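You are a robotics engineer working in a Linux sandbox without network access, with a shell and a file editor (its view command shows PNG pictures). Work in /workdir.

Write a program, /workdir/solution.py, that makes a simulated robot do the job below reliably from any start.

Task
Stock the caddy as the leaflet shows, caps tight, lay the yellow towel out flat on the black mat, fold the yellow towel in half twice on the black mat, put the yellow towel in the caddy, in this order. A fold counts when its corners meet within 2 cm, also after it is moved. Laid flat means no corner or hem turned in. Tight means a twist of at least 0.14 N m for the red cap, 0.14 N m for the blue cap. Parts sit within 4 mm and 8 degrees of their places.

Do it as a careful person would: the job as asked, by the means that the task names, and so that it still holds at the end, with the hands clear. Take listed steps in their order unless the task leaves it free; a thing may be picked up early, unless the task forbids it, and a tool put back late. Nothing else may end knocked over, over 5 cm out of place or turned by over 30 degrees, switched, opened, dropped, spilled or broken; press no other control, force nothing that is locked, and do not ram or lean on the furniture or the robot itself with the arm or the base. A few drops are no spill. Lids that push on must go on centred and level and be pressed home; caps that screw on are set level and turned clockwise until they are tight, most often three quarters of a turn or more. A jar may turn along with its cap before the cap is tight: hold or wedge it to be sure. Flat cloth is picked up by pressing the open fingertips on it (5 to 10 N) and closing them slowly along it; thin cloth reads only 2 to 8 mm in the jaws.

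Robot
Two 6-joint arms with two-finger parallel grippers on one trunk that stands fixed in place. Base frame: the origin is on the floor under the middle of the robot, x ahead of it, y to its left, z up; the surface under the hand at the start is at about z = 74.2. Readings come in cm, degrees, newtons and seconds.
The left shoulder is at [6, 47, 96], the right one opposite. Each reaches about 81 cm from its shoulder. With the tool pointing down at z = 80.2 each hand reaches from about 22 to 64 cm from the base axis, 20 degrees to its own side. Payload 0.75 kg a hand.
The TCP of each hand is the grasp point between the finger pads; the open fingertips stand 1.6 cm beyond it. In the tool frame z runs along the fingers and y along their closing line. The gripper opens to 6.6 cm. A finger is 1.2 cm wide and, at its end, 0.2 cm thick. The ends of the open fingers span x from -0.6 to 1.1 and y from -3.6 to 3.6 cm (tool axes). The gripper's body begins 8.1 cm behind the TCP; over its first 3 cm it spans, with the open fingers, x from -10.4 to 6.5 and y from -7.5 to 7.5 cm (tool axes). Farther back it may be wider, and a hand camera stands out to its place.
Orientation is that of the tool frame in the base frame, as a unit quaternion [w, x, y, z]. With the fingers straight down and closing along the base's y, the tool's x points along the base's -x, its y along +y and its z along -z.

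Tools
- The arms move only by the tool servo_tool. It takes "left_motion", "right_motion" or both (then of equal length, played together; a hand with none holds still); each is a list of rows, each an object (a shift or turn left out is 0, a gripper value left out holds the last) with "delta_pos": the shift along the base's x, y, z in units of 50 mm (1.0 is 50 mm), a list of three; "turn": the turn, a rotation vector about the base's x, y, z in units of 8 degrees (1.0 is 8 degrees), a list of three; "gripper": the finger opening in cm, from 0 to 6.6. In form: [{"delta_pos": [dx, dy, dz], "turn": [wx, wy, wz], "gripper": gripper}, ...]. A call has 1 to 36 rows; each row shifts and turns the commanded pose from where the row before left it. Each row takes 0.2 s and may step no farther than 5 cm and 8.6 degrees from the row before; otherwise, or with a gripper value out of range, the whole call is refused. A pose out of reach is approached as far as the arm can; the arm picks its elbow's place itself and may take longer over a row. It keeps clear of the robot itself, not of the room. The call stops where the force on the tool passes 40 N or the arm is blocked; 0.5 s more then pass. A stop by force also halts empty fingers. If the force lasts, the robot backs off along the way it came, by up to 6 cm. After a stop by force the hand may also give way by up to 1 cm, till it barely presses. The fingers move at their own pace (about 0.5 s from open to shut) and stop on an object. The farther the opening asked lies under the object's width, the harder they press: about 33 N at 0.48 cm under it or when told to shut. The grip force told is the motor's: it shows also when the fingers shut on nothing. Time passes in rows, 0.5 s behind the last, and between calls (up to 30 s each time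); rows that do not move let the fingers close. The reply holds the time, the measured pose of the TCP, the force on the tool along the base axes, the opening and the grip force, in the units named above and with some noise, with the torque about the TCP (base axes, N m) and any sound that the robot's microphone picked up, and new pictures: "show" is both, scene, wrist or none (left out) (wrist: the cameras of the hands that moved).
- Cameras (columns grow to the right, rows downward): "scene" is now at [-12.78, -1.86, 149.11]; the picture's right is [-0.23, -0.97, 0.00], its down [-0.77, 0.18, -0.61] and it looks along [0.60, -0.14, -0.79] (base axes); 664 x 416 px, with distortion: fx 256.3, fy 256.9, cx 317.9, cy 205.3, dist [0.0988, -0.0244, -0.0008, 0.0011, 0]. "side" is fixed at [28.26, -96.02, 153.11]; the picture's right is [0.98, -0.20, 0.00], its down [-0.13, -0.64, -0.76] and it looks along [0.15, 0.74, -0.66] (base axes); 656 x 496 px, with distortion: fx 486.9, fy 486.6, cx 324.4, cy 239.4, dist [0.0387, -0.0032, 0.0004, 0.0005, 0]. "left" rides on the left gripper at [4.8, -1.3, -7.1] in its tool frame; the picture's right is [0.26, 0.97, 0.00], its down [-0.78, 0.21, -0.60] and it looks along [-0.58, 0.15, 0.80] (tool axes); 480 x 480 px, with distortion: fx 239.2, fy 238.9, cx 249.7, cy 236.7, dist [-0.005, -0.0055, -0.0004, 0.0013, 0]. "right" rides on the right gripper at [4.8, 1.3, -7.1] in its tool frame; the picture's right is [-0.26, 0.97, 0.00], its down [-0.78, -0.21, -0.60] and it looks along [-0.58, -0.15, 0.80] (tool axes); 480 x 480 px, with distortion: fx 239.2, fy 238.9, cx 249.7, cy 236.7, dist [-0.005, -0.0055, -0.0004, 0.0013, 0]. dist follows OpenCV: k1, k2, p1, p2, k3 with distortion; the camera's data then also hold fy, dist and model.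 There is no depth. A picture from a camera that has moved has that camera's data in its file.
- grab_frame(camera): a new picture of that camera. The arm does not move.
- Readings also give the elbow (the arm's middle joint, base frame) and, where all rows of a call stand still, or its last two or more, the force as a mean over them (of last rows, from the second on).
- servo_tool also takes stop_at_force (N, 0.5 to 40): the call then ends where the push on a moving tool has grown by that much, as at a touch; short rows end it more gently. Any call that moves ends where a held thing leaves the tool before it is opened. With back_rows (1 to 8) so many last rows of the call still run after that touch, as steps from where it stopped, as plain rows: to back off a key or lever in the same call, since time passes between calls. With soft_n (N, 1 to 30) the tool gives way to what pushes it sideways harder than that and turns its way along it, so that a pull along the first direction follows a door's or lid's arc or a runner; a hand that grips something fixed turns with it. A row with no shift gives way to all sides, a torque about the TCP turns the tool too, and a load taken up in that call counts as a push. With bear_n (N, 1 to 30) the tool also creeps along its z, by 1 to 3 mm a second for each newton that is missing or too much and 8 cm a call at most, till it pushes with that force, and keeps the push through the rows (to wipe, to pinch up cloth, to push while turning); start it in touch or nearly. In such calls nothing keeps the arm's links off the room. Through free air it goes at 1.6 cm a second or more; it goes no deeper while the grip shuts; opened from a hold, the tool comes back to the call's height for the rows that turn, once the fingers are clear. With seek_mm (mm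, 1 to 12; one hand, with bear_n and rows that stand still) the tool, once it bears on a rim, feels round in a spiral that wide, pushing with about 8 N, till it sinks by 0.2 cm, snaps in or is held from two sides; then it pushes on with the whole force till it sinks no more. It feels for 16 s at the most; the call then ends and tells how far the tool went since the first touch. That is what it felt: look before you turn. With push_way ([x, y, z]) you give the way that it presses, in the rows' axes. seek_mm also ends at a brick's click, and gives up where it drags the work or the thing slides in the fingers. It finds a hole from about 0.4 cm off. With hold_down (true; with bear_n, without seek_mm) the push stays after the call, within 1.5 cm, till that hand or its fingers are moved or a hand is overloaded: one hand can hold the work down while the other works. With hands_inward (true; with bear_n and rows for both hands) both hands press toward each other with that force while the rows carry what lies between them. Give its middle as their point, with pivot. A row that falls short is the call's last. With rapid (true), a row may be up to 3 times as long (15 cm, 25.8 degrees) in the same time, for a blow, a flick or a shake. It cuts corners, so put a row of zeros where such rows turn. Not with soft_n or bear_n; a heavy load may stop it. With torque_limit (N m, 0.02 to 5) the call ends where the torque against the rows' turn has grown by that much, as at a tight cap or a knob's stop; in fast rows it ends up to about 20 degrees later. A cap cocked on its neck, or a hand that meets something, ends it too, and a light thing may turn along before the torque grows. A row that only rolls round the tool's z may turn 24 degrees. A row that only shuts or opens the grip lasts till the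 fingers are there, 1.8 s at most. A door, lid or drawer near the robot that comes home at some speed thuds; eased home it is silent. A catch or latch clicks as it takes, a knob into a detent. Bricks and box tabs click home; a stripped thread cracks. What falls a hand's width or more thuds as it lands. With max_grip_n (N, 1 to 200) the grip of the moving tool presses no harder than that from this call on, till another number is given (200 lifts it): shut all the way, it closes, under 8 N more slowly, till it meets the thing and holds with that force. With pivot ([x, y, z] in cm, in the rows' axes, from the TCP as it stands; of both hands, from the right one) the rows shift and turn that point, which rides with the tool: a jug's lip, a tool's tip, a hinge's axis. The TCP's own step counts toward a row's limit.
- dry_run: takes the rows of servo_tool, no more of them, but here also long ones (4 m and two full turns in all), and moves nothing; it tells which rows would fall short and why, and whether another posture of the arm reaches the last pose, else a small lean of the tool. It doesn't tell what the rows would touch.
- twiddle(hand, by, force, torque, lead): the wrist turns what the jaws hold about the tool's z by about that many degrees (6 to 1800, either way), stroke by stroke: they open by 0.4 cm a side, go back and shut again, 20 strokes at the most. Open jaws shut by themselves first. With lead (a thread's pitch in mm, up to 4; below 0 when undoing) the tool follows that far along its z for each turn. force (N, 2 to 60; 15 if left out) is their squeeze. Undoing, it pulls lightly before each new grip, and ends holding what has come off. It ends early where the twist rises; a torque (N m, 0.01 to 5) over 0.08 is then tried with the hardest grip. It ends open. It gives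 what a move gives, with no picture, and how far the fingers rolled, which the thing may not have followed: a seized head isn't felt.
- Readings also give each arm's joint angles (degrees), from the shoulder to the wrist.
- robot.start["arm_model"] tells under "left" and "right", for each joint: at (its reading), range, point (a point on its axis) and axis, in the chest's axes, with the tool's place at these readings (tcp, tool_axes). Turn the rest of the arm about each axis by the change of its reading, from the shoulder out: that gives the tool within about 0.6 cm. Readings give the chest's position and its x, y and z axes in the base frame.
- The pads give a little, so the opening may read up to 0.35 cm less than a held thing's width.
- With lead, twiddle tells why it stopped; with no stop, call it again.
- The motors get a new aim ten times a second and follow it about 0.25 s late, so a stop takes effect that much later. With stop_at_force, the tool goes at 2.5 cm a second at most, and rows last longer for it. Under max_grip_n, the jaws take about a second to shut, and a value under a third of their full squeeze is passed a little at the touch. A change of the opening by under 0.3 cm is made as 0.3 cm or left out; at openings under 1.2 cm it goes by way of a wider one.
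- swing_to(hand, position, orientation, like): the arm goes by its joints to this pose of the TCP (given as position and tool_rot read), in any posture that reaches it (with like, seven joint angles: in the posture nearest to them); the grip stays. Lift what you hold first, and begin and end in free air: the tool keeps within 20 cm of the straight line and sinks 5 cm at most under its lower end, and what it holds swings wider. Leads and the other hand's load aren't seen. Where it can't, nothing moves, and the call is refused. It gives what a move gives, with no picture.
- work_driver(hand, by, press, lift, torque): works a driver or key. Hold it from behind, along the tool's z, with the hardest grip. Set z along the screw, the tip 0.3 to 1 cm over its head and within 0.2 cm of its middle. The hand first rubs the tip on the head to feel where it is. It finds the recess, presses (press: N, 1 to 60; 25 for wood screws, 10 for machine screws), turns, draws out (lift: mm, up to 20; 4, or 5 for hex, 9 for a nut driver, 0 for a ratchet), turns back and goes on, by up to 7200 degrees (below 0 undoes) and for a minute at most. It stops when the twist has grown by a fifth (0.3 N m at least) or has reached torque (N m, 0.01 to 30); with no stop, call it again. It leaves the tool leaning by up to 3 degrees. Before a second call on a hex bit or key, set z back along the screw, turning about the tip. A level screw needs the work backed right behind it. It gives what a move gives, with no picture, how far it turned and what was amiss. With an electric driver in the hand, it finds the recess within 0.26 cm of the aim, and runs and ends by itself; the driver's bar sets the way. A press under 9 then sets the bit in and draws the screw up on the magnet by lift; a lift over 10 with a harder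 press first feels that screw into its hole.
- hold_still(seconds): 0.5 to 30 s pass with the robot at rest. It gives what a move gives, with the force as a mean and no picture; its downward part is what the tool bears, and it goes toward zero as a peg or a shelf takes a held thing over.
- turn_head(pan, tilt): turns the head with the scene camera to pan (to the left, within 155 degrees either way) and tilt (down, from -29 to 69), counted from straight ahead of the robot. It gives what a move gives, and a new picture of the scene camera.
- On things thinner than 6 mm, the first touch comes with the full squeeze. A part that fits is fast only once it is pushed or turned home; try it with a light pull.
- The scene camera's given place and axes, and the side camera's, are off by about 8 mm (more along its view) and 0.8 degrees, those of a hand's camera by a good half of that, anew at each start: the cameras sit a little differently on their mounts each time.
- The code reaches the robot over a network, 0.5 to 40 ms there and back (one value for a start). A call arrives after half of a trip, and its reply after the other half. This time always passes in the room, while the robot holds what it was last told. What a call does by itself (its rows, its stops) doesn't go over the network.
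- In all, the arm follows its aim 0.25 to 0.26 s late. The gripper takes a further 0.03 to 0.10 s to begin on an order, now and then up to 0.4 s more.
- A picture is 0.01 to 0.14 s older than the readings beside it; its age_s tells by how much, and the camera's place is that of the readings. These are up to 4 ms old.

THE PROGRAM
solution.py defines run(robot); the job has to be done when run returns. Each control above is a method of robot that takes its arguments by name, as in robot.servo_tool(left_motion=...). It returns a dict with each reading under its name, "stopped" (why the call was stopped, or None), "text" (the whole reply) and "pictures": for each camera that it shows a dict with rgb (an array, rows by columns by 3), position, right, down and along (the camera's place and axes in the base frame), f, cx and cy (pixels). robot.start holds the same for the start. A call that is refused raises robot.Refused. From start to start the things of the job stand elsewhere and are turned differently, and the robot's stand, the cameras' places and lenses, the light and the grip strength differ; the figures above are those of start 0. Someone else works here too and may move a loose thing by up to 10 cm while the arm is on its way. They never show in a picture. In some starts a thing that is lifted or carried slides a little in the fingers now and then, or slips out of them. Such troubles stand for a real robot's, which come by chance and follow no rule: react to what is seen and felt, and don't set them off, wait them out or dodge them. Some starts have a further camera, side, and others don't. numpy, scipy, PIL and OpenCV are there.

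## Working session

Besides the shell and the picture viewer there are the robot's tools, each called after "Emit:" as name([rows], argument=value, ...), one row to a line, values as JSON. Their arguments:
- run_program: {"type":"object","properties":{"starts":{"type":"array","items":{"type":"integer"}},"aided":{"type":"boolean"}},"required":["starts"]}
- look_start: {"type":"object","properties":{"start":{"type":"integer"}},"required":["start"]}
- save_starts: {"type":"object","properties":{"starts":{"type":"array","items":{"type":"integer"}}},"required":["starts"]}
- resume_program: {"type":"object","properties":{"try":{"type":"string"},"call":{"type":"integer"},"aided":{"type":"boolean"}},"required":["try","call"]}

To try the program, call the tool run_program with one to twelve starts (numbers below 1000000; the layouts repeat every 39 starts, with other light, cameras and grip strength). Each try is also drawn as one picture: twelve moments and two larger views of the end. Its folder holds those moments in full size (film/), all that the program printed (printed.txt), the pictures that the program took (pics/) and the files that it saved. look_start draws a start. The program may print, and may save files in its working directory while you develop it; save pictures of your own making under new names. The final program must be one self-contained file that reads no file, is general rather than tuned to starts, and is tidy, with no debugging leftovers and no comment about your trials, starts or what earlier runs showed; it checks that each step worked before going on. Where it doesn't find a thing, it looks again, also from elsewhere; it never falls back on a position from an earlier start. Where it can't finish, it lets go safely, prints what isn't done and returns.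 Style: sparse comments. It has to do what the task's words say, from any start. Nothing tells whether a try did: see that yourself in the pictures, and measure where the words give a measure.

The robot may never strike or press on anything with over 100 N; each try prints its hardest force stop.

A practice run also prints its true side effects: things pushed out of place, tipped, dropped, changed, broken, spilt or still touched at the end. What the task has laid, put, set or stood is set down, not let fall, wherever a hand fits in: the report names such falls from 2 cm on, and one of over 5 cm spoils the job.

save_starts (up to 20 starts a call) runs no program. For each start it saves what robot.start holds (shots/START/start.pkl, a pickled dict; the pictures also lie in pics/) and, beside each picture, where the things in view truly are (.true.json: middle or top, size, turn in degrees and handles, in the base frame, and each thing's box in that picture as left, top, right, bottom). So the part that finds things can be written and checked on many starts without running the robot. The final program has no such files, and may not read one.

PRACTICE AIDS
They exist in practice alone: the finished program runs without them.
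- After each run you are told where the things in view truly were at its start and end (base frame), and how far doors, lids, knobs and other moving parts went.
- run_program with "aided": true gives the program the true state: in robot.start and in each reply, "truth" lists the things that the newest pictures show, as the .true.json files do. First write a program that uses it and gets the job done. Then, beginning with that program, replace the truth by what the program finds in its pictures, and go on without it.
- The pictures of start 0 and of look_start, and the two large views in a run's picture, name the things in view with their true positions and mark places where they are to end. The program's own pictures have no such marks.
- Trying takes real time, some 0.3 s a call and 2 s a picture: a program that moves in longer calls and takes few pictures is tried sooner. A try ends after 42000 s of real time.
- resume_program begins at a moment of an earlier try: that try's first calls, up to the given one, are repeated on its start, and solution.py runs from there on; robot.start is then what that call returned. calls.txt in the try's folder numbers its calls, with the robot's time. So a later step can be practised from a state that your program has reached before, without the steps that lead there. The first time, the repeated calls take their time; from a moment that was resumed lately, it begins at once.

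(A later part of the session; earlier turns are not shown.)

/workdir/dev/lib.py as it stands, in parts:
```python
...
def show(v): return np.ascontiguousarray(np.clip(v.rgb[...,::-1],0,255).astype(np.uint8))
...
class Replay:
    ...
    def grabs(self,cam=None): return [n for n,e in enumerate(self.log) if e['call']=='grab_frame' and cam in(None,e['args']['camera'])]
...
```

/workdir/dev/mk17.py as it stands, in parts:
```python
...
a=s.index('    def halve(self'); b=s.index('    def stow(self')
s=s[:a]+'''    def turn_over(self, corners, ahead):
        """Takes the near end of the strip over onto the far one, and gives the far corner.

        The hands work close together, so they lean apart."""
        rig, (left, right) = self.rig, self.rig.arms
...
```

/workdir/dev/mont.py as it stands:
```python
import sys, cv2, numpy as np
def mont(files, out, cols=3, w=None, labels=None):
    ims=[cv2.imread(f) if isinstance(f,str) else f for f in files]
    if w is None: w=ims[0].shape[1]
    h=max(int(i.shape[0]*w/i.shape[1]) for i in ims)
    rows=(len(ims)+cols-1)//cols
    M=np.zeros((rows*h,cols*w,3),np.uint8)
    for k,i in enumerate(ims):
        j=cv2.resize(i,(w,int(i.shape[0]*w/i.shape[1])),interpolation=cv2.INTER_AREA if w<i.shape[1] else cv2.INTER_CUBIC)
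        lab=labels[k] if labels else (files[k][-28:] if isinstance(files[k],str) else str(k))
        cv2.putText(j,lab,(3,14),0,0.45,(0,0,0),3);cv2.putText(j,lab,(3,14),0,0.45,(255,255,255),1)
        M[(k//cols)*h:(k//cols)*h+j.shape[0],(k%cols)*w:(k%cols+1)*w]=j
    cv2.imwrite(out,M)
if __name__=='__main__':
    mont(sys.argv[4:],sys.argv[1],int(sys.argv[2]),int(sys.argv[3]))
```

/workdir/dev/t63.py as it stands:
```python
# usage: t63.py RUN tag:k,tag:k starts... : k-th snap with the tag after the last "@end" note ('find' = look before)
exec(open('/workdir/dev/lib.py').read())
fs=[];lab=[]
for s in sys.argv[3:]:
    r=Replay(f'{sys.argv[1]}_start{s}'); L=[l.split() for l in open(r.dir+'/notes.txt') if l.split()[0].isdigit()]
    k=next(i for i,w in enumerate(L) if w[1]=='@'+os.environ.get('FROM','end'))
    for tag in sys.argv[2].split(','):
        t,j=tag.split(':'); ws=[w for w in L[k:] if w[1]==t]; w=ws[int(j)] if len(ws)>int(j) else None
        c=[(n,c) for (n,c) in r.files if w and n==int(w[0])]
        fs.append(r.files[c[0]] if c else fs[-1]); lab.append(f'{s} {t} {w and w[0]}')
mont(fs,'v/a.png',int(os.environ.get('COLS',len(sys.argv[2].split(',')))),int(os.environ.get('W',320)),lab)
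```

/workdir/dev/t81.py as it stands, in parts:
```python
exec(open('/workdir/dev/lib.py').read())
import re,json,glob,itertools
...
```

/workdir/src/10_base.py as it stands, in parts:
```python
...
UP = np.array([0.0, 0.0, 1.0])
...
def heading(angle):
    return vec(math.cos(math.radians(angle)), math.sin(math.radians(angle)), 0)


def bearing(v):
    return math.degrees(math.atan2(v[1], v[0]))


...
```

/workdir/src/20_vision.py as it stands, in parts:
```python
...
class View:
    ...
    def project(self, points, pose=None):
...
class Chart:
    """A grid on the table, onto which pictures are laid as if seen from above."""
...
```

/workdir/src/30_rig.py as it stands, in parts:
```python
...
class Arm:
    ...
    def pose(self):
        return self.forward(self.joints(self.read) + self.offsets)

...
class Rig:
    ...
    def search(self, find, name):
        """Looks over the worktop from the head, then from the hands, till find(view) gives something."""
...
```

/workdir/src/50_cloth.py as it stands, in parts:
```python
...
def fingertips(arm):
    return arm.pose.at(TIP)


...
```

View /workdir/v/a.png

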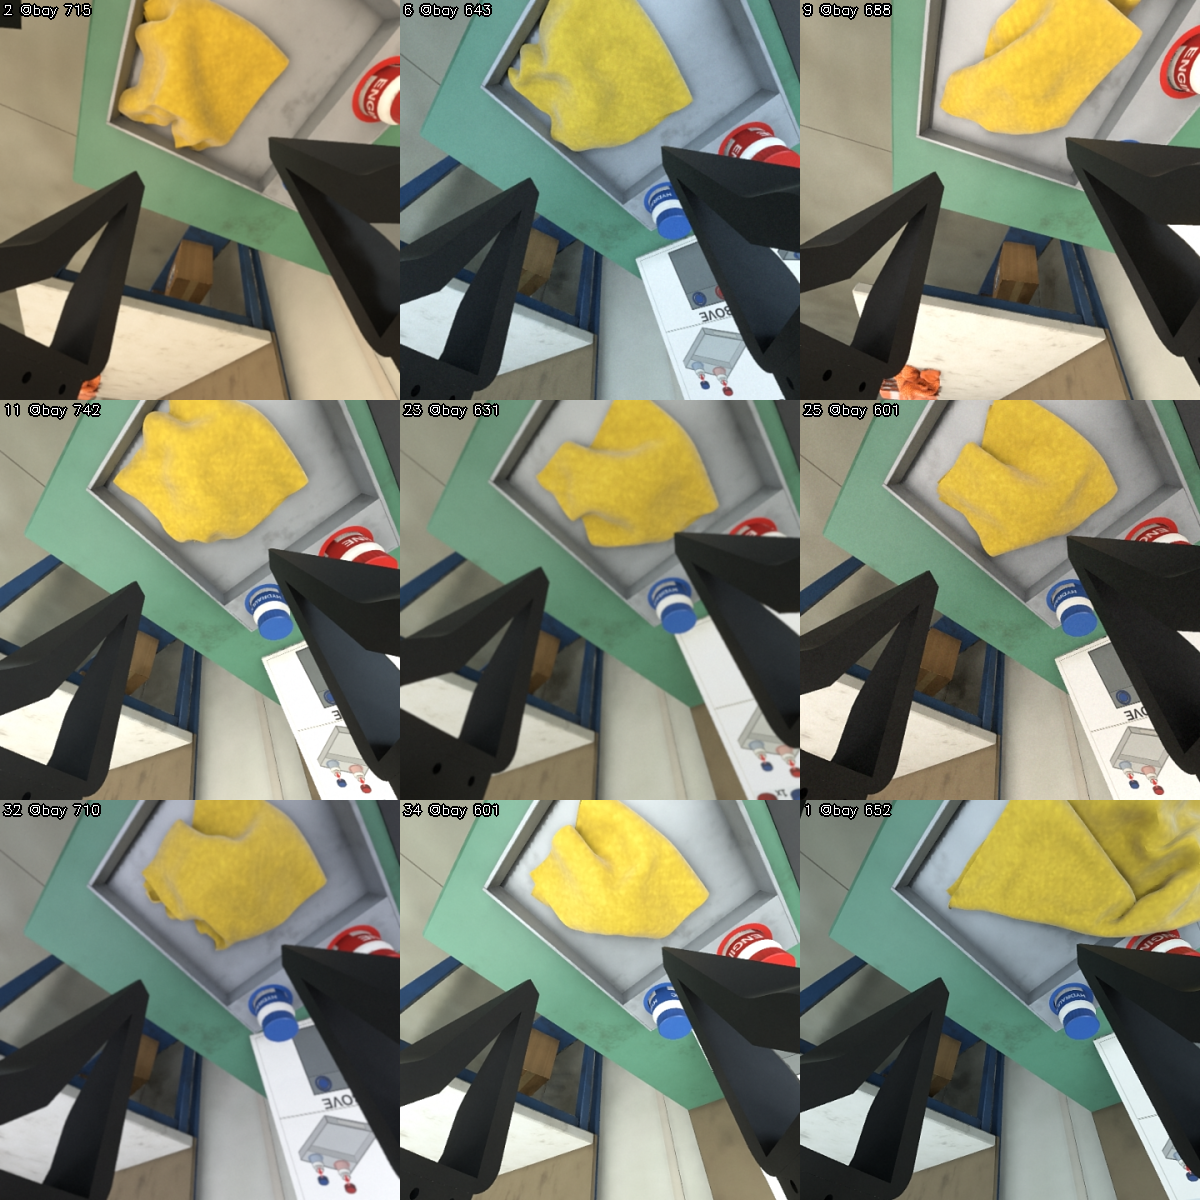

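```bash
cd /workdir; grep -h "@hang" runs/061_start{9,2,6,11,23,25,32,34,1}/notes.txt | awk 'length>0' | cut -c1-170 | tail -60 | grep -v "^$" | awk '{print}' | tail -0; for s in 9 1 2 6 11 23; do tac runs/061_start$s/notes.txt | grep -m1 "@hang" | cut -c1-200; done; COLS=3 W=520 python3 dev/t63.py 061 @hang:0 9 1 2 6 11 23 2>&1 | tail -3
```

```text
669 @hang  open 0.11 top 99.2 own [[41.2,-47.3,74.1],[43.2,-54.4,97.0],[42.3,-54.4,98.2],[43.0,-53.9,98.7]]
633 @hang  open 0.19 top 98.2 own [[44.0,-27.3,74.5],[46.3,-31.2,74.1],[44.4,-37.9,97.3],[43.7,-39.0,97.4]]
696 @hang  open 0.14 top 100.8 own [[42.2,-51.7,98.1],[42.3,-48.2,95.6],[42.5,-49.9,98.3],[42.6,-50.1,97.0]]
624 @hang  open 0.11 top 99.6 own [[43.5,-39.6,95.9],[42.2,-40.8,96.7],[41.8,-39.6,96.5],[43.7,-39.6,95.2]]
723 @hang  open 0.12 top 99.5 own [[42.8,-39.3,96.8],[42.9,-38.8,97.5],[41.9,-40.1,98.0],[43.0,-39.6,96.7]]
612 @hang  open 0.1 top 99.4 own [[44.4,-38.1,95.8],[42.7,-39.2,96.6],[43.8,-39.2,98.6],[44.1,-38.4,95.9]]
```

View /workdir/v/a.png

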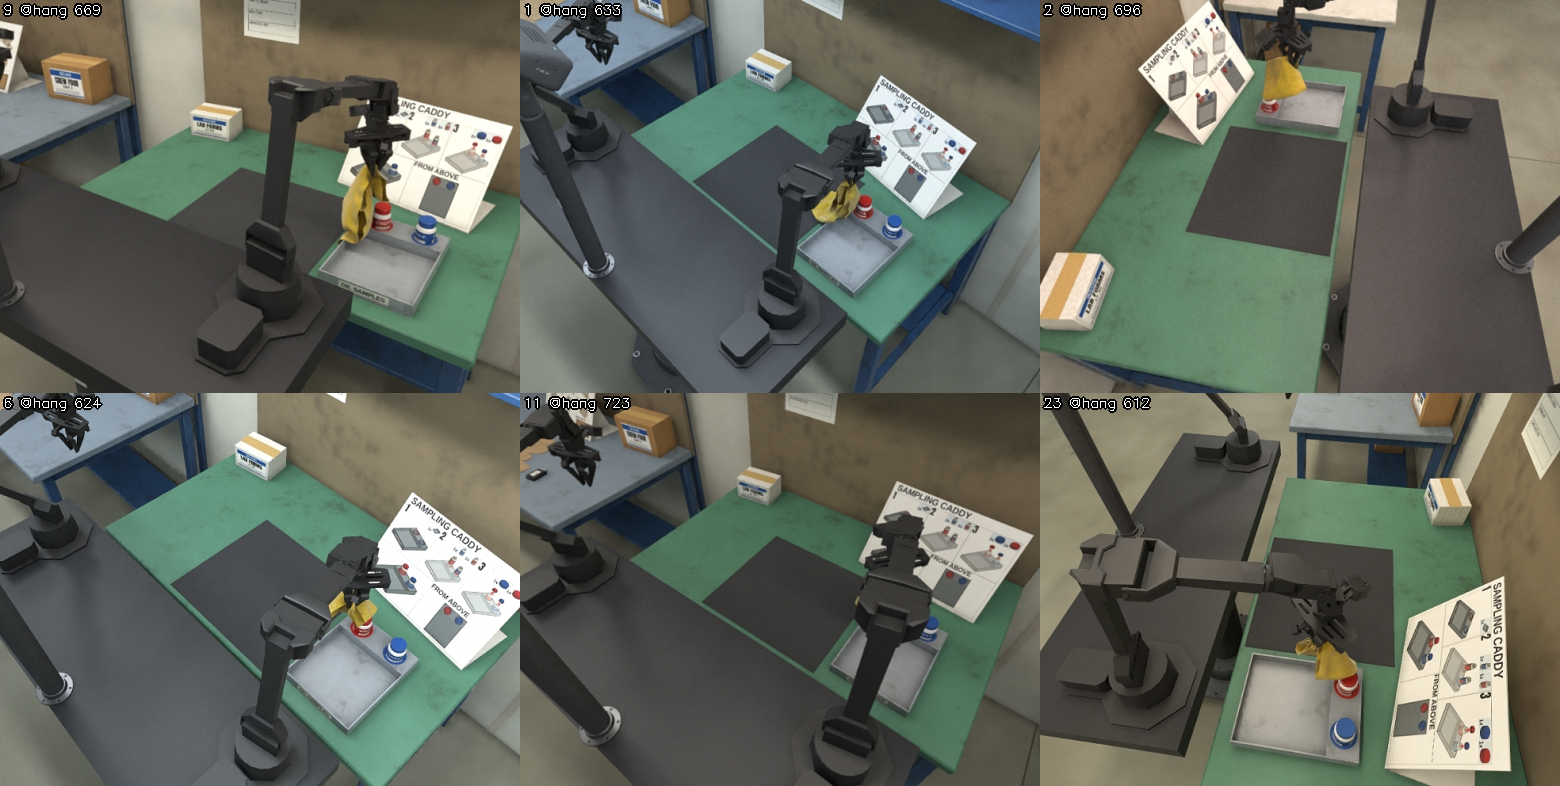

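```bash
cd /workdir; for r in 061 059 048; do for d in runs/${r}_start*; do python3 - "$d" <<'E'
import sys,re,json,numpy as np
d=sys.argv[1]; L=open(d+'/notes.txt').read().split('\n')
h=[i for i,l in enumerate(L) if '@hang' in l]
st=[i for i,l in enumerate(L) if '@stowed' in l or '@bay' in l]
if not st: sys.exit()
h=max(i for i in h if i<st[0]); g=max(i for i in range(h) if ' grip ' in L[i])
ws=[L[i].split()[-1] for i in range(g,st[0]) if ' led ' in L[i]]
own=np.array(json.loads(re.search(r'own (\[\[.*\]\])',L[h]).group(1)))
print(d[5:],L[g].split(']')[-1],ws,'zs',np.sort(own[:,2]))
E
done; done
```

```text
061_start1  0.30 25.10 ['0.30', '0.30', '0.30', '0.30'] zs [74.1 74.5 97.3 97.4]
061_start11  0.66 7.50 ['0.64', '0.64', '0.64', '0.64'] zs [96.7 96.8 97.5 98. ]
061_start2  0.47 19.90 ['0.47', '0.47', '0.45', '0.45'] zs [95.6 97.  98.1 98.3]
061_start23  0.38 22.90 ['0.38', '0.38', '0.38', '0.38'] zs [95.8 95.9 96.6 98.6]
061_start25  0.43 20.40 ['0.43', '0.42', '0.40', '0.40'] zs [97.4 97.6 98.3 99.1]
061_start32  0.38 18.70 ['0.38', '0.38', '0.35', '0.35'] zs [96.6 97.1 97.6 99.3]
061_start34  0.42 29.00 ['0.42', '0.42', '0.42', '0.42'] zs [96.5 97.4 97.8 98.1]
061_start6  0.65 12.00 ['0.65', '0.65', '0.62', '0.62'] zs [95.2 95.9 96.5 96.7]
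061_start9  0.49 14.80 ['0.46', '0.46', '0.45', '0.45'] zs [74.1 97.  98.2 98.7]
059_start12  0.51 21.00 ['0.51', '0.51', '0.50', '0.50'] zs [96.2 97.1 98.3 99.2]
059_start14  0.23 18.90 ['0.23', '0.23', '0.20', '0.20'] zs [74.3 75.7 97.7 97.9]
059_start2  0.50 20.00 ['0.50', '0.50', '0.50', '0.50'] zs [97.1 97.4 98.  98.8]
059_start20  0.67 2.90 ['0.64', '0.64', '0.46', '0.46'] zs [96.3 96.5 98.  98.8]
059_start26  0.39 21.00 ['0.39', '0.35', '0.35', '0.35'] zs [96.7 96.8 98.5 99.1]
059_start36  0.28 26.50 ['0.28', '0.28', '0.28', '0.28'] zs [74.4 97.1 97.1 98.8]
059_start4  0.33 18.80 ['0.33', '0.33', '0.33', '0.33'] zs [74.1 74.6 96.5 98.1]
059_start5  0.32 20.20 ['0.32', '0.32', '0.31', '0.31'] zs [74.3 74.8 97.1 99.5]
059_start7  0.80 10.80 ['0.80', '0.80', '0.48', '0.48'] zs [96.1 96.5 98.1 99.3]
059_start8  0.50 20.20 ['0.50', '0.47', '0.45', '0.45'] zs [74.5 96.5 96.9 98.2]
048_start12  0.34 10.70 ['0.34', '0.34', '0.34', '0.34'] zs [ 74.1  97.3  97.4 100.3]
048_start14  0.33 30.70 ['0.33', '0.33', '0.33', '0.33'] zs [96.9 97.7 98.2 98.4]
048_start15  0.35 9.80 ['0.35', '0.35', '0.35', '0.35'] zs [96.4 98.2 98.7 99. ]
048_start16  0.34 9.00 ['0.34', '0.34', '0.34', '0.34'] zs [74.3 75.7 95.7 96.5]
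048_start17  0.65 13.30 ['0.65', '0.62', '0.65', '0.65'] zs [74.1 74.3 75.1 97.9]
048_start3  0.36 6.20 ['0.36', '0.36', '0.36', '0.36'] zs [95.9 96.5 96.7 98.3]
048_start30  0.41 32.90 ['0.41', '0.41', '0.41', '0.41'] zs [ 96.5  97.   98.2 100.1]
048_start31  0.22 32.80 ['0.22', '0.22', '0.22', '0.22'] zs [92.7 95.9 96.5 97.1]
048_start7  0.42 23.80 ['0.42', '0.42', '0.42', '0.42'] zs [96.5 97.7 97.8 99.7]
048_start8  0.35 33.20 ['0.35', '0.33', '0.35', '0.33'] zs [97.4 97.7 98.  99. ]
```

```bash
cd /workdir; sed -n 1,110p src/20_vision.py; grep -n "def snap" -A14 dev/*.py | head -40; cat dev/foot.py dev/build.sh
```

```text
# ---------------------------------------------------------------- pictures

def colour_cast(rgb):
    """The camera's tint, taken from the dark grey things in a picture."""
    pixels = cv2.blur(rgb, (3, 3)).reshape(-1, 3)[::5].astype(np.float32)
    tint = np.log(pixels + 4)
    tint -= tint.mean(1, keepdims=True)
    tint = tint[(pixels.mean(1) > 20) & (pixels.mean(1) < 100)]
    cast = np.zeros(3, np.float32)
    for tolerance in (0.2, 0.1, 0.06):
        cast = np.median(tint[abs(tint - cast).max(1) < tolerance], 0)
    return cast


class View:
    """A picture, the pose of its camera, and maps of how much each pixel is of each colour."""

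    def __init__(self, picture, pose, cast):
        self.pose = pose
        self.K = np.array([[picture["f"], 0, picture["cx"]],
                           [0, picture.get("fy", picture["f"]), picture["cy"]], [0, 0, 1.0]])
        self.dist = np.array(picture.get("dist", [0.0] * 5), float)
        rgb = cv2.GaussianBlur(picture["rgb"].astype(np.float32), (0, 0), 0.7)
        self.rgb = rgb = (rgb + 4) / np.exp(cast)
        self.clear = np.ones(rgb.shape[:2], np.float32)
        r, g, b = rgb[..., 0], rgb[..., 1], rgb[..., 2]
        warm, cool, light = np.log(r / g), np.log(b / g), rgb.mean(2)
        self.share = {
            "green": ramp(np.minimum(-0.55 * warm, -cool), 0.04, 0.11),
            "yellow": ramp(-cool, 0.3, 0.55) * ramp(warm, -0.2, -0.05) * ramp(warm, 0.65, 0.45),
            "red": ramp(warm, 0.2, 0.45) * ramp(cool, -0.55, -0.35),
            "blue": ramp(cool, 0.12, 0.28),
        }
        plain = 1 - np.minimum(sum(self.share.values()), 1)
        self.share["white"] = plain * ramp(light, 105, 140)
        self.share["dark"] = plain - self.share["white"]
        self.field = {"light": light, "white": rgb.min(2), "red": r - (g + b) / 2, "blue": b - (r + g) / 2,
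                      "yellow": (r + g) / 2 - b, "not green": (r + b) / 2 - g, "shade": -light}

    def project(self, points, pose=None):
        c = (pose or self.pose).local(np.atleast_2d(points))
        depth = np.maximum(c[..., 2], 1e-3)
        x, y = c[..., 0] / depth, c[..., 1] / depth
        k1, k2, p1, p2, k3 = self.dist
        r2 = np.minimum(x * x + y * y, 3.0)
        scale = 1 + r2 * (k1 + r2 * (k2 + r2 * k3))
        u = x * scale + 2 * p1 * x * y + p2 * (r2 + 2 * x * x)
        v = y * scale + p1 * (r2 + 2 * y * y) + 2 * p2 * x * y
        return np.stack([u * self.K[0, 0] + self.K[0, 2], v * self.K[1, 1] + self.K[1, 2]], -1)

    def rays(self, pixels):
        flat = cv2.undistortPointsIter(np.asarray(pixels, float).reshape(-1, 1, 2), self.K, self.dist,
                                       None, None, (3, 30, 1e-8)).reshape(-1, 2)
        return np.column_stack([flat, np.ones(len(flat))]) @ self.pose.R.T

    def on_plane(self, pixels, z):
        rays = self.rays(pixels)
        return self.pose.p + rays * ((z - self.pose.p[2]) / rays[:, 2])[:, None]

    def hide(self, points, margin):
        mask = np.zeros(self.clear.shape, np.uint8)
        pixels = np.clip(self.project(points), -4000, 4000).astype(np.int32)
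        cv2.fillConvexPoly(mask, cv2.convexHull(pixels), 1)
        self.clear[cv2.dilate(mask, np.ones((2 * margin + 1,) * 2)) > 0] = 0

    def hide_fingers(self, hand, width):
        back = FINGER[[1, 2]] + 2.75 * (FINGER[[0, 3]] - FINGER[[1, 2]])
        for side in (1, -1):
            self.hide(hand.at((np.vstack([FINGER, back]) + vec(0, width / 2, 0)) * vec(1, side, 1)), 4)


class Chart:
    """A grid on the table, onto which pictures are laid as if seen from above."""

    def __init__(self, low, high, cell):
        self.low, self.cell = vec(*low[:2]), cell
        axes = [np.arange(low[i], high[i], cell) for i in (0, 1)]
        self.xy = np.stack(np.meshgrid(*axes, indexing="ij"), -1)

    def lay(self, view, image, z):
        points = np.dstack([self.xy, np.full(self.xy.shape[:2], z)])
        pixels = np.clip(view.project(points), -9, 9999).astype(np.float32)
        return cv2.remap((image * view.clear).astype(np.float32), pixels, None, cv2.INTER_LINEAR)

    def mean(self, image, outer, inner=-1.0):
        reach = int(outer / self.cell) + 1
        radius = np.hypot(*np.mgrid[-reach:reach + 1, -reach:reach + 1]) * self.cell
        kernel = ((radius <= outer) & (radius > inner)).astype(np.float32)
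        return cv2.filter2D(image, -1, kernel / kernel.sum(), borderType=cv2.BORDER_CONSTANT)

    def peak(self, score):
        index = np.unravel_index(score.argmax(), score.shape)
        return self.xy[index], float(score[index])

    def distance(self, point):
        return np.linalg.norm(self.xy - point[:2], axis=2)


WORKTOP = Chart((14, -88), (72, 58), 0.4)


# ---------------------------------------------------------------- fitting outlines to edges

def outline(view, field, points, pose=None):
    """An edge with `field` high on its left, as (view, field, pixels, outward normals)."""
    pixels = view.project(points, pose)
    along = np.gradient(pixels, axis=0)
    along /= np.linalg.norm(along, axis=1, keepdims=True) + 1e-9
    return view, field, pixels, np.column_stack([-along[:, 1], along[:, 0]])

dev/foot.py:27:def snap(rig, arm, tag):
dev/foot.py-28-    rig.picture(arm.name if arm else 'scene')
dev/foot.py-29-    if not arm:
dev/foot.py-30-        try: rig.picture('side')
dev/foot.py-31-        except Exception: pass
dev/foot.py-32-    note('@' + tag, arm.name if arm else '', towel())
dev/foot.py-33-class _Tap:
dev/foot.py-34-    def __init__(self, robot):
dev/foot.py-35-        self._r, self.Refused, self.start = robot, robot.Refused, robot.start
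dev/foot.py-36-        self._keep('start', {}, robot.start)
dev/foot.py-37-    def _keep(self, name, args, reply):
dev/foot.py-38-        r = dict(reply); r['pictures'] = {c: {k: v for k, v in p.items() if k != 'rgb'} for c, p in reply.get('pictures', {}).items()}
dev/foot.py-39-        LOG.append({'call': name, 'args': args, 'reply': r, 'real': _time.time()})
dev/foot.py-40-        for t in reply.get('truth') or []: TRUTH[t['name']] = t
dev/foot.py-41-    def __getattr__(self, name):
--
dev/sol_036.py:1547:def snap(rig, arm, tag):
dev/sol_036.py-1548-    rig.picture(arm.name if arm else 'scene')
dev/sol_036.py-1549-    if not arm:
dev/sol_036.py-1550-        try: rig.picture('side')
dev/sol_036.py-1551-        except Exception: pass
dev/sol_036.py-1552-    note('@' + tag, arm.name if arm else '', towel())
dev/sol_036.py-1553-class _Tap:
dev/sol_036.py-1554-    def __init__(self, robot):
dev/sol_036.py-1555-        self._r, self.Refused, self.start = robot, robot.Refused, robot.start
dev/sol_036.py-1556-        self._keep('start', {}, robot.start)
dev/sol_036.py-1557-    def _keep(self, name, args, reply):
dev/sol_036.py-1558-        r = dict(reply); r['pictures'] = {c: {k: v for k, v in p.items() if k != 'rgb'} for c, p in reply.get('pictures', {}).items()}
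dev/sol_036.py-1559-        LOG.append({'call': name, 'args': args, 'reply': r, 'real': _time.time()})
dev/sol_036.py-1560-        for t in reply.get('truth') or []: TRUTH[t['name']] = t
dev/sol_036.py-1561-    def __getattr__(self, name):
--
dev/t58.py:12:def snap(*a): pass
dev/t58.py-13-ECHO=False
dev/t58.py-14-for lx,ly,cy in((46,-17,-8),(46.5,-17,-8),(46.5,-17,-15),(46.5,-18.7,-20),(48.5,-17,-8),(48.5,-17,-15),(48.5,-19,-8),(48.5,-19,-15),(47.5,-18,-15)):
dev/t58.py-15-    rig=Fake(); f=Folder(rig,upright(vec(49.5,-13,MAT_TOP)))
dev/t58.py-16-    cs=[vec(31,cy-16,CLOTH),None,None,vec(31,cy+16,CLOTH)]
dev/t58.py-17-    holds=f.hems(cs,0,(-90,-90))
dev/t58.py-18-    for arm,h in holds.items():
dev/t58.py-19-        p=h.pose(arm); f.held[arm]=p.at(TIP)+3*UP,wrap(bearing(p.R[:,1])-90-arm.outward(h.point))


# ---- development harness
import pickle, traceback, time as _time
LOG, TRUTH, NOTES = [], {}, []
np.set_printoptions(suppress=True, precision=2, linewidth=200)
def _fmt(a):
    if isinstance(a, (float, np.floating)): return '%.2f' % a
    if isinstance(a, np.ndarray) and a.ndim == 1: return '[' + ' '.join('%.2f' % x for x in a) + ']'
    return str(a).replace('\n', ' ')
def note(*a):
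    NOTES.append('%d %s' % (len(LOG) - 1, ' '.join(map(_fmt, a))))
    if ECHO: print(NOTES[-1])
ECHO = False
def truth(name, key):
    return np.array(TRUTH[name][key], float) if name in TRUTH and key in TRUTH[name] else np.full(3, np.nan)
def _tn(part): return part.colour + (' cap' if part.kind == 'cap' else ' sample bottle')
def foot_of(part): return truth(_tn(part), 'centre') - part.height / 2 * UP
def well_of(part): return at_height(truth('black mat', 'top') + vec(7.97, -36.5 + (5.79 if part.colour == 'red' else -5.79), 0), CADDY_TOP)
def yaws(part): return 'yaw cap %s bottle %s tilt %s' % (truth(part.colour + ' cap', 'yaw'), truth(part.colour + ' sample bottle', 'yaw'), truth(part.colour + ' cap', 'tilt'))
OPT = {"late": 260, "again": 0}
def clock(): return max(e['reply'].get('clock', 0) for e in LOG[-12:])
def towel():
    t = TRUTH.get('yellow towel', {})
    return 'open %s top %s own %s' % (t.get('lies_open'), t.get('top_z'), str(t.get('own_corners')).replace(' ', ''))
def report(tag, shape): note('@' + tag, shape.area, towel())
def snap(rig, arm, tag):
    rig.picture(arm.name if arm else 'scene')
    if not arm:
        try: rig.picture('side')
        except Exception: pass
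    note('@' + tag, arm.name if arm else '', towel())
class _Tap:
    def __init__(self, robot):
        self._r, self.Refused, self.start = robot, robot.Refused, robot.start
        self._keep('start', {}, robot.start)
    def _keep(self, name, args, reply):
        r = dict(reply); r['pictures'] = {c: {k: v for k, v in p.items() if k != 'rgb'} for c, p in reply.get('pictures', {}).items()}
        LOG.append({'call': name, 'args': args, 'reply': r, 'real': _time.time()})
        for t in reply.get('truth') or []: TRUTH[t['name']] = t
    def __getattr__(self, name):
        def call(**args):
            reply = getattr(self._r, name)(**args); self._keep(name, args, reply); return reply
        return call
_run = run
def run(robot):
    try:
        _run(_Tap(robot))
    except Exception:
        note('EXC', traceback.format_exc()); print(traceback.format_exc()[-330:])
    finally:
        if not ECHO:
            pickle.dump(LOG, open('log.pkl', 'wb')); open('notes.txt', 'w').write('\n'.join(NOTES) + '\n')
#!/bin/bash
# dev/build.sh [main file] -> dev build;  dev/build.sh final -> clean build
cd /workdir
if [ "$1" = final ]; then cat src/[1-9]*.py | grep -v '#dbg' > solution.py
else cat src/[1-8]*.py ${1:-src/90_main.py} dev/foot.py > solution.py; fi
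python3 -c "import ast;ast.parse(open('solution.py').read())" && wc -l solution.py
```

```bash
cd /workdir; sed -n 1,60p dev/lib.py
```

```text
import sys, glob, pickle, json, os
sys.path.insert(0,'/workdir/dev')
from mont import mont
for _f in sorted(glob.glob('/workdir/src/[1-8]*.py')):
    exec(compile(open(_f).read(),_f,'exec'))
np.set_printoptions(suppress=True,precision=2,linewidth=200)
def rawpose(p): return Pose(np.array(p['position'],float),Rotation.from_matrix(np.column_stack([p['right'],p['down'],p['along']])).as_matrix())
def rawview(p): return View(p,rawpose(p),colour_cast(p['rgb']))
def shot(s): return pickle.load(open(f'/workdir/shots/{s}/start.pkl','rb'))
def truths(s,c='scene'): return {t['name']:t for t in json.load(open(f'/workdir/shots/{s}/pics/000_{c}.true.json'))['things']}
def show(v): return np.ascontiguousarray(np.clip(v.rgb[...,::-1],0,255).astype(np.uint8))
def dots(im,px,col=(0,255,255),r=1):
    for a in np.asarray(px).reshape(-1,2):
        if abs(a).max()<5000: cv2.circle(im,(int(a[0]*16),int(a[1]*16)),r*12,col,-1,cv2.LINE_AA,4)
    return im
_run_=None
def run(robot): pass
exec(compile(open('/workdir/dev/foot.py').read(),'foot','exec'))
ECHO=True
class Replay:
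    Refused=RuntimeError
    def __init__(self,name,quiet=True):
        global ECHO
        self.dir=f'/workdir/runs/{name}'; self.log=pickle.load(open(self.dir+'/log.pkl','rb')); self.n=0
        self.files={}
        for c in('left','right','scene','side'):
            ns=[n for n,e in enumerate(self.log) if c in e['reply']['pictures']]; fs=sorted(glob.glob(f'{self.dir}/pics/*_{c}.png'),key=lambda f:int(os.path.basename(f).split('_')[0]))
            assert len(ns)==len(fs),(c,len(ns),len(fs))
            for n,f in zip(ns,fs): self.files[n,c]=f
        self.start=self.reply(0); TRUTH.clear(); LOG.append({})
        self.rig=Rig(self); ECHO=not quiet
        f=self.dir+'/cal.pkl'
        if os.path.exists(f):
            d=pickle.load(open(f,'rb')); self.mat=Pose(*d['mat']); self.rig.scene_error,self.rig.scene_cast=d['scene']
            for a in self.rig.arms: a.offsets,m,a.cast=d[a.name]; a.mount=Pose(*m)
        else:
            self.mat=self.rig.calibrate(); d={'mat':tuple(self.mat),'scene':(self.rig.scene_error,self.rig.scene_cast)}
            for a in self.rig.arms: d[a.name]=(a.offsets,tuple(a.mount),a.cast)
            pickle.dump(d,open(f,'wb'))
        ECHO=True
    def reply(self,n):
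        r=dict(self.log[n]['reply']); r['pictures']={c:{**p,'rgb':np.ascontiguousarray(cv2.imread(self.files[n,c])[...,::-1])} for c,p in r['pictures'].items()}
        for t in r.get('truth') or []: TRUTH[t['name']]=t
        return r
    def __getattr__(self,name):
        def call(**k):
            self.n+=1; LOG.append({}); return self.reply(self.n)
        return call
    def seek(self,n):
        """state just before call n"""
        k=n-1
        while 'left_position' not in self.log[k]['reply']: k-=1
        self.rig.note(self.log[k]['reply']); self.n=n-1
        for e in self.log[:n]:
            for t in e['reply'].get('truth') or []: TRUTH[t['name']]=t
    def view(self,n):
        self.seek(n); c=next(iter(self.log[n]['reply']['pictures']))
        return self.rig.overview() if c=='scene' else self.rig.look(getattr(self.rig,c))
    def grabs(self,cam=None): return [n for n,e in enumerate(self.log) if e['call']=='grab_frame' and cam in(None,e['args']['camera'])]
def draw(v,edges,col=(0,255,255),im=None):
```

```bash
cd /workdir; cat > dev/t83.py <<'E'
exec(open('/workdir/dev/lib.py').read())
import re
ims=[]
for run_ in sys.argv[1:]:
  for d in sorted(glob.glob(f'/workdir/runs/{run_}_start*')):
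    L=open(d+'/notes.txt').read().split('\n')
    st=[i for i,l in enumerate(L) if '@stowed' in l or '@bay' in l]
    if not st: continue
    h=max(i for i,l in enumerate(L) if '@hang' in l and i<st[0]); n=int(L[h].split()[0])
    r=Replay(os.path.basename(d)); n=max(k for k in r.grabs('scene') if k<=n)
    view=r.view(n); tips=fingertips(r.rig.right)
    across=heading(bearing(tips-view.pose.p)+90)
    ch=Chart((-12,0),(12,40),0.5)
    pts=tips+ch.xy[...,:1]*across-ch.xy[...,1:]*UP
    y=cv2.remap(view.share['yellow'],view.project(pts).astype(np.float32),None,cv2.INTER_LINEAR)>0.5
    own=np.array(json.loads(re.search(r'own (\[\[.*\]\])',L[h]).group(1)))
    print(os.path.basename(d),'len',ch.xy[y][:,1].max(initial=0),'area',y.sum()/4,'lost',(own[:,2]<85).sum(),tips,flush=True)
    u,v=view.project(tips)[0].astype(int); im=cv2.copyMakeBorder(show(view),100,100,100,100,0)[v+100-30:v+100+70,u+100-70:u+100+50]
    ims.append(cv2.putText(cv2.resize(im,None,fx=2,fy=2),os.path.basename(d)[1:].replace('_start',' ')+' L%d'%(own[:,2]<85).sum(),(2,14),0,0.5,(255,255,255),1))
while len(ims)%7: ims.append(ims[0]*0)
cv2.imwrite('/workdir/v/a.png',np.vstack([np.hstack(ims[i:i+7]) for i in range(0,len(ims),7)]))
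E
timeout 400 python3 dev/t83.py 061 059
```

```text
061_start1 len 32.0 area 283.0 lost 2 [ 44.86 -37.78  96.  ]
061_start11 len 13.5 area 120.75 lost 0 [ 44.18 -38.07  95.57]
061_start2 len 10.5 area 84.25 lost 0 [ 44.44 -48.06  95.98]
061_start23 len 15.5 area 98.25 lost 0 [ 44.13 -38.03  96.06]
061_start25 len 15.5 area 124.25 lost 0 [ 44.69 -38.2   96.55]
061_start32 len 17.0 area 140.0 lost 0 [ 45.19 -37.61  96.47]
061_start34 len 14.0 area 111.0 lost 0 [ 44.6  -37.77  96.41]
061_start6 len 13.0 area 81.0 lost 0 [ 44.18 -37.99  95.81]
061_start9 len 27.0 area 217.0 lost 1 [ 43.87 -53.22  96.  ]
059_start12 len 14.5 area 129.75 lost 0 [ 44.17 -48.28  95.97]
059_start14 len 37.5 area 207.25 lost 2 [ 44.54 -42.78  96.41]
059_start2 len 14.0 area 117.0 lost 0 [ 44.84 -47.87  96.49]
059_start20 len 12.5 area 121.0 lost 0 [ 45.17 -53.01  96.27]
059_start26 len 12.0 area 113.25 lost 0 [ 49.59 -48.5   96.22]
059_start36 len 28.5 area 202.0 lost 1 [ 49.51 -43.04  95.84]
059_start4 len 27.5 area 245.25 lost 2 [ 44.58 -38.12  96.27]
059_start5 len 36.5 area 217.75 lost 2 [ 43.64 -48.41  96.34]
059_start7 len 14.5 area 98.5 lost 0 [ 49.23 -38.54  96.14]
059_start8 len 32.0 area 247.75 lost 1 [ 46.19 -52.47  96.07]
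```

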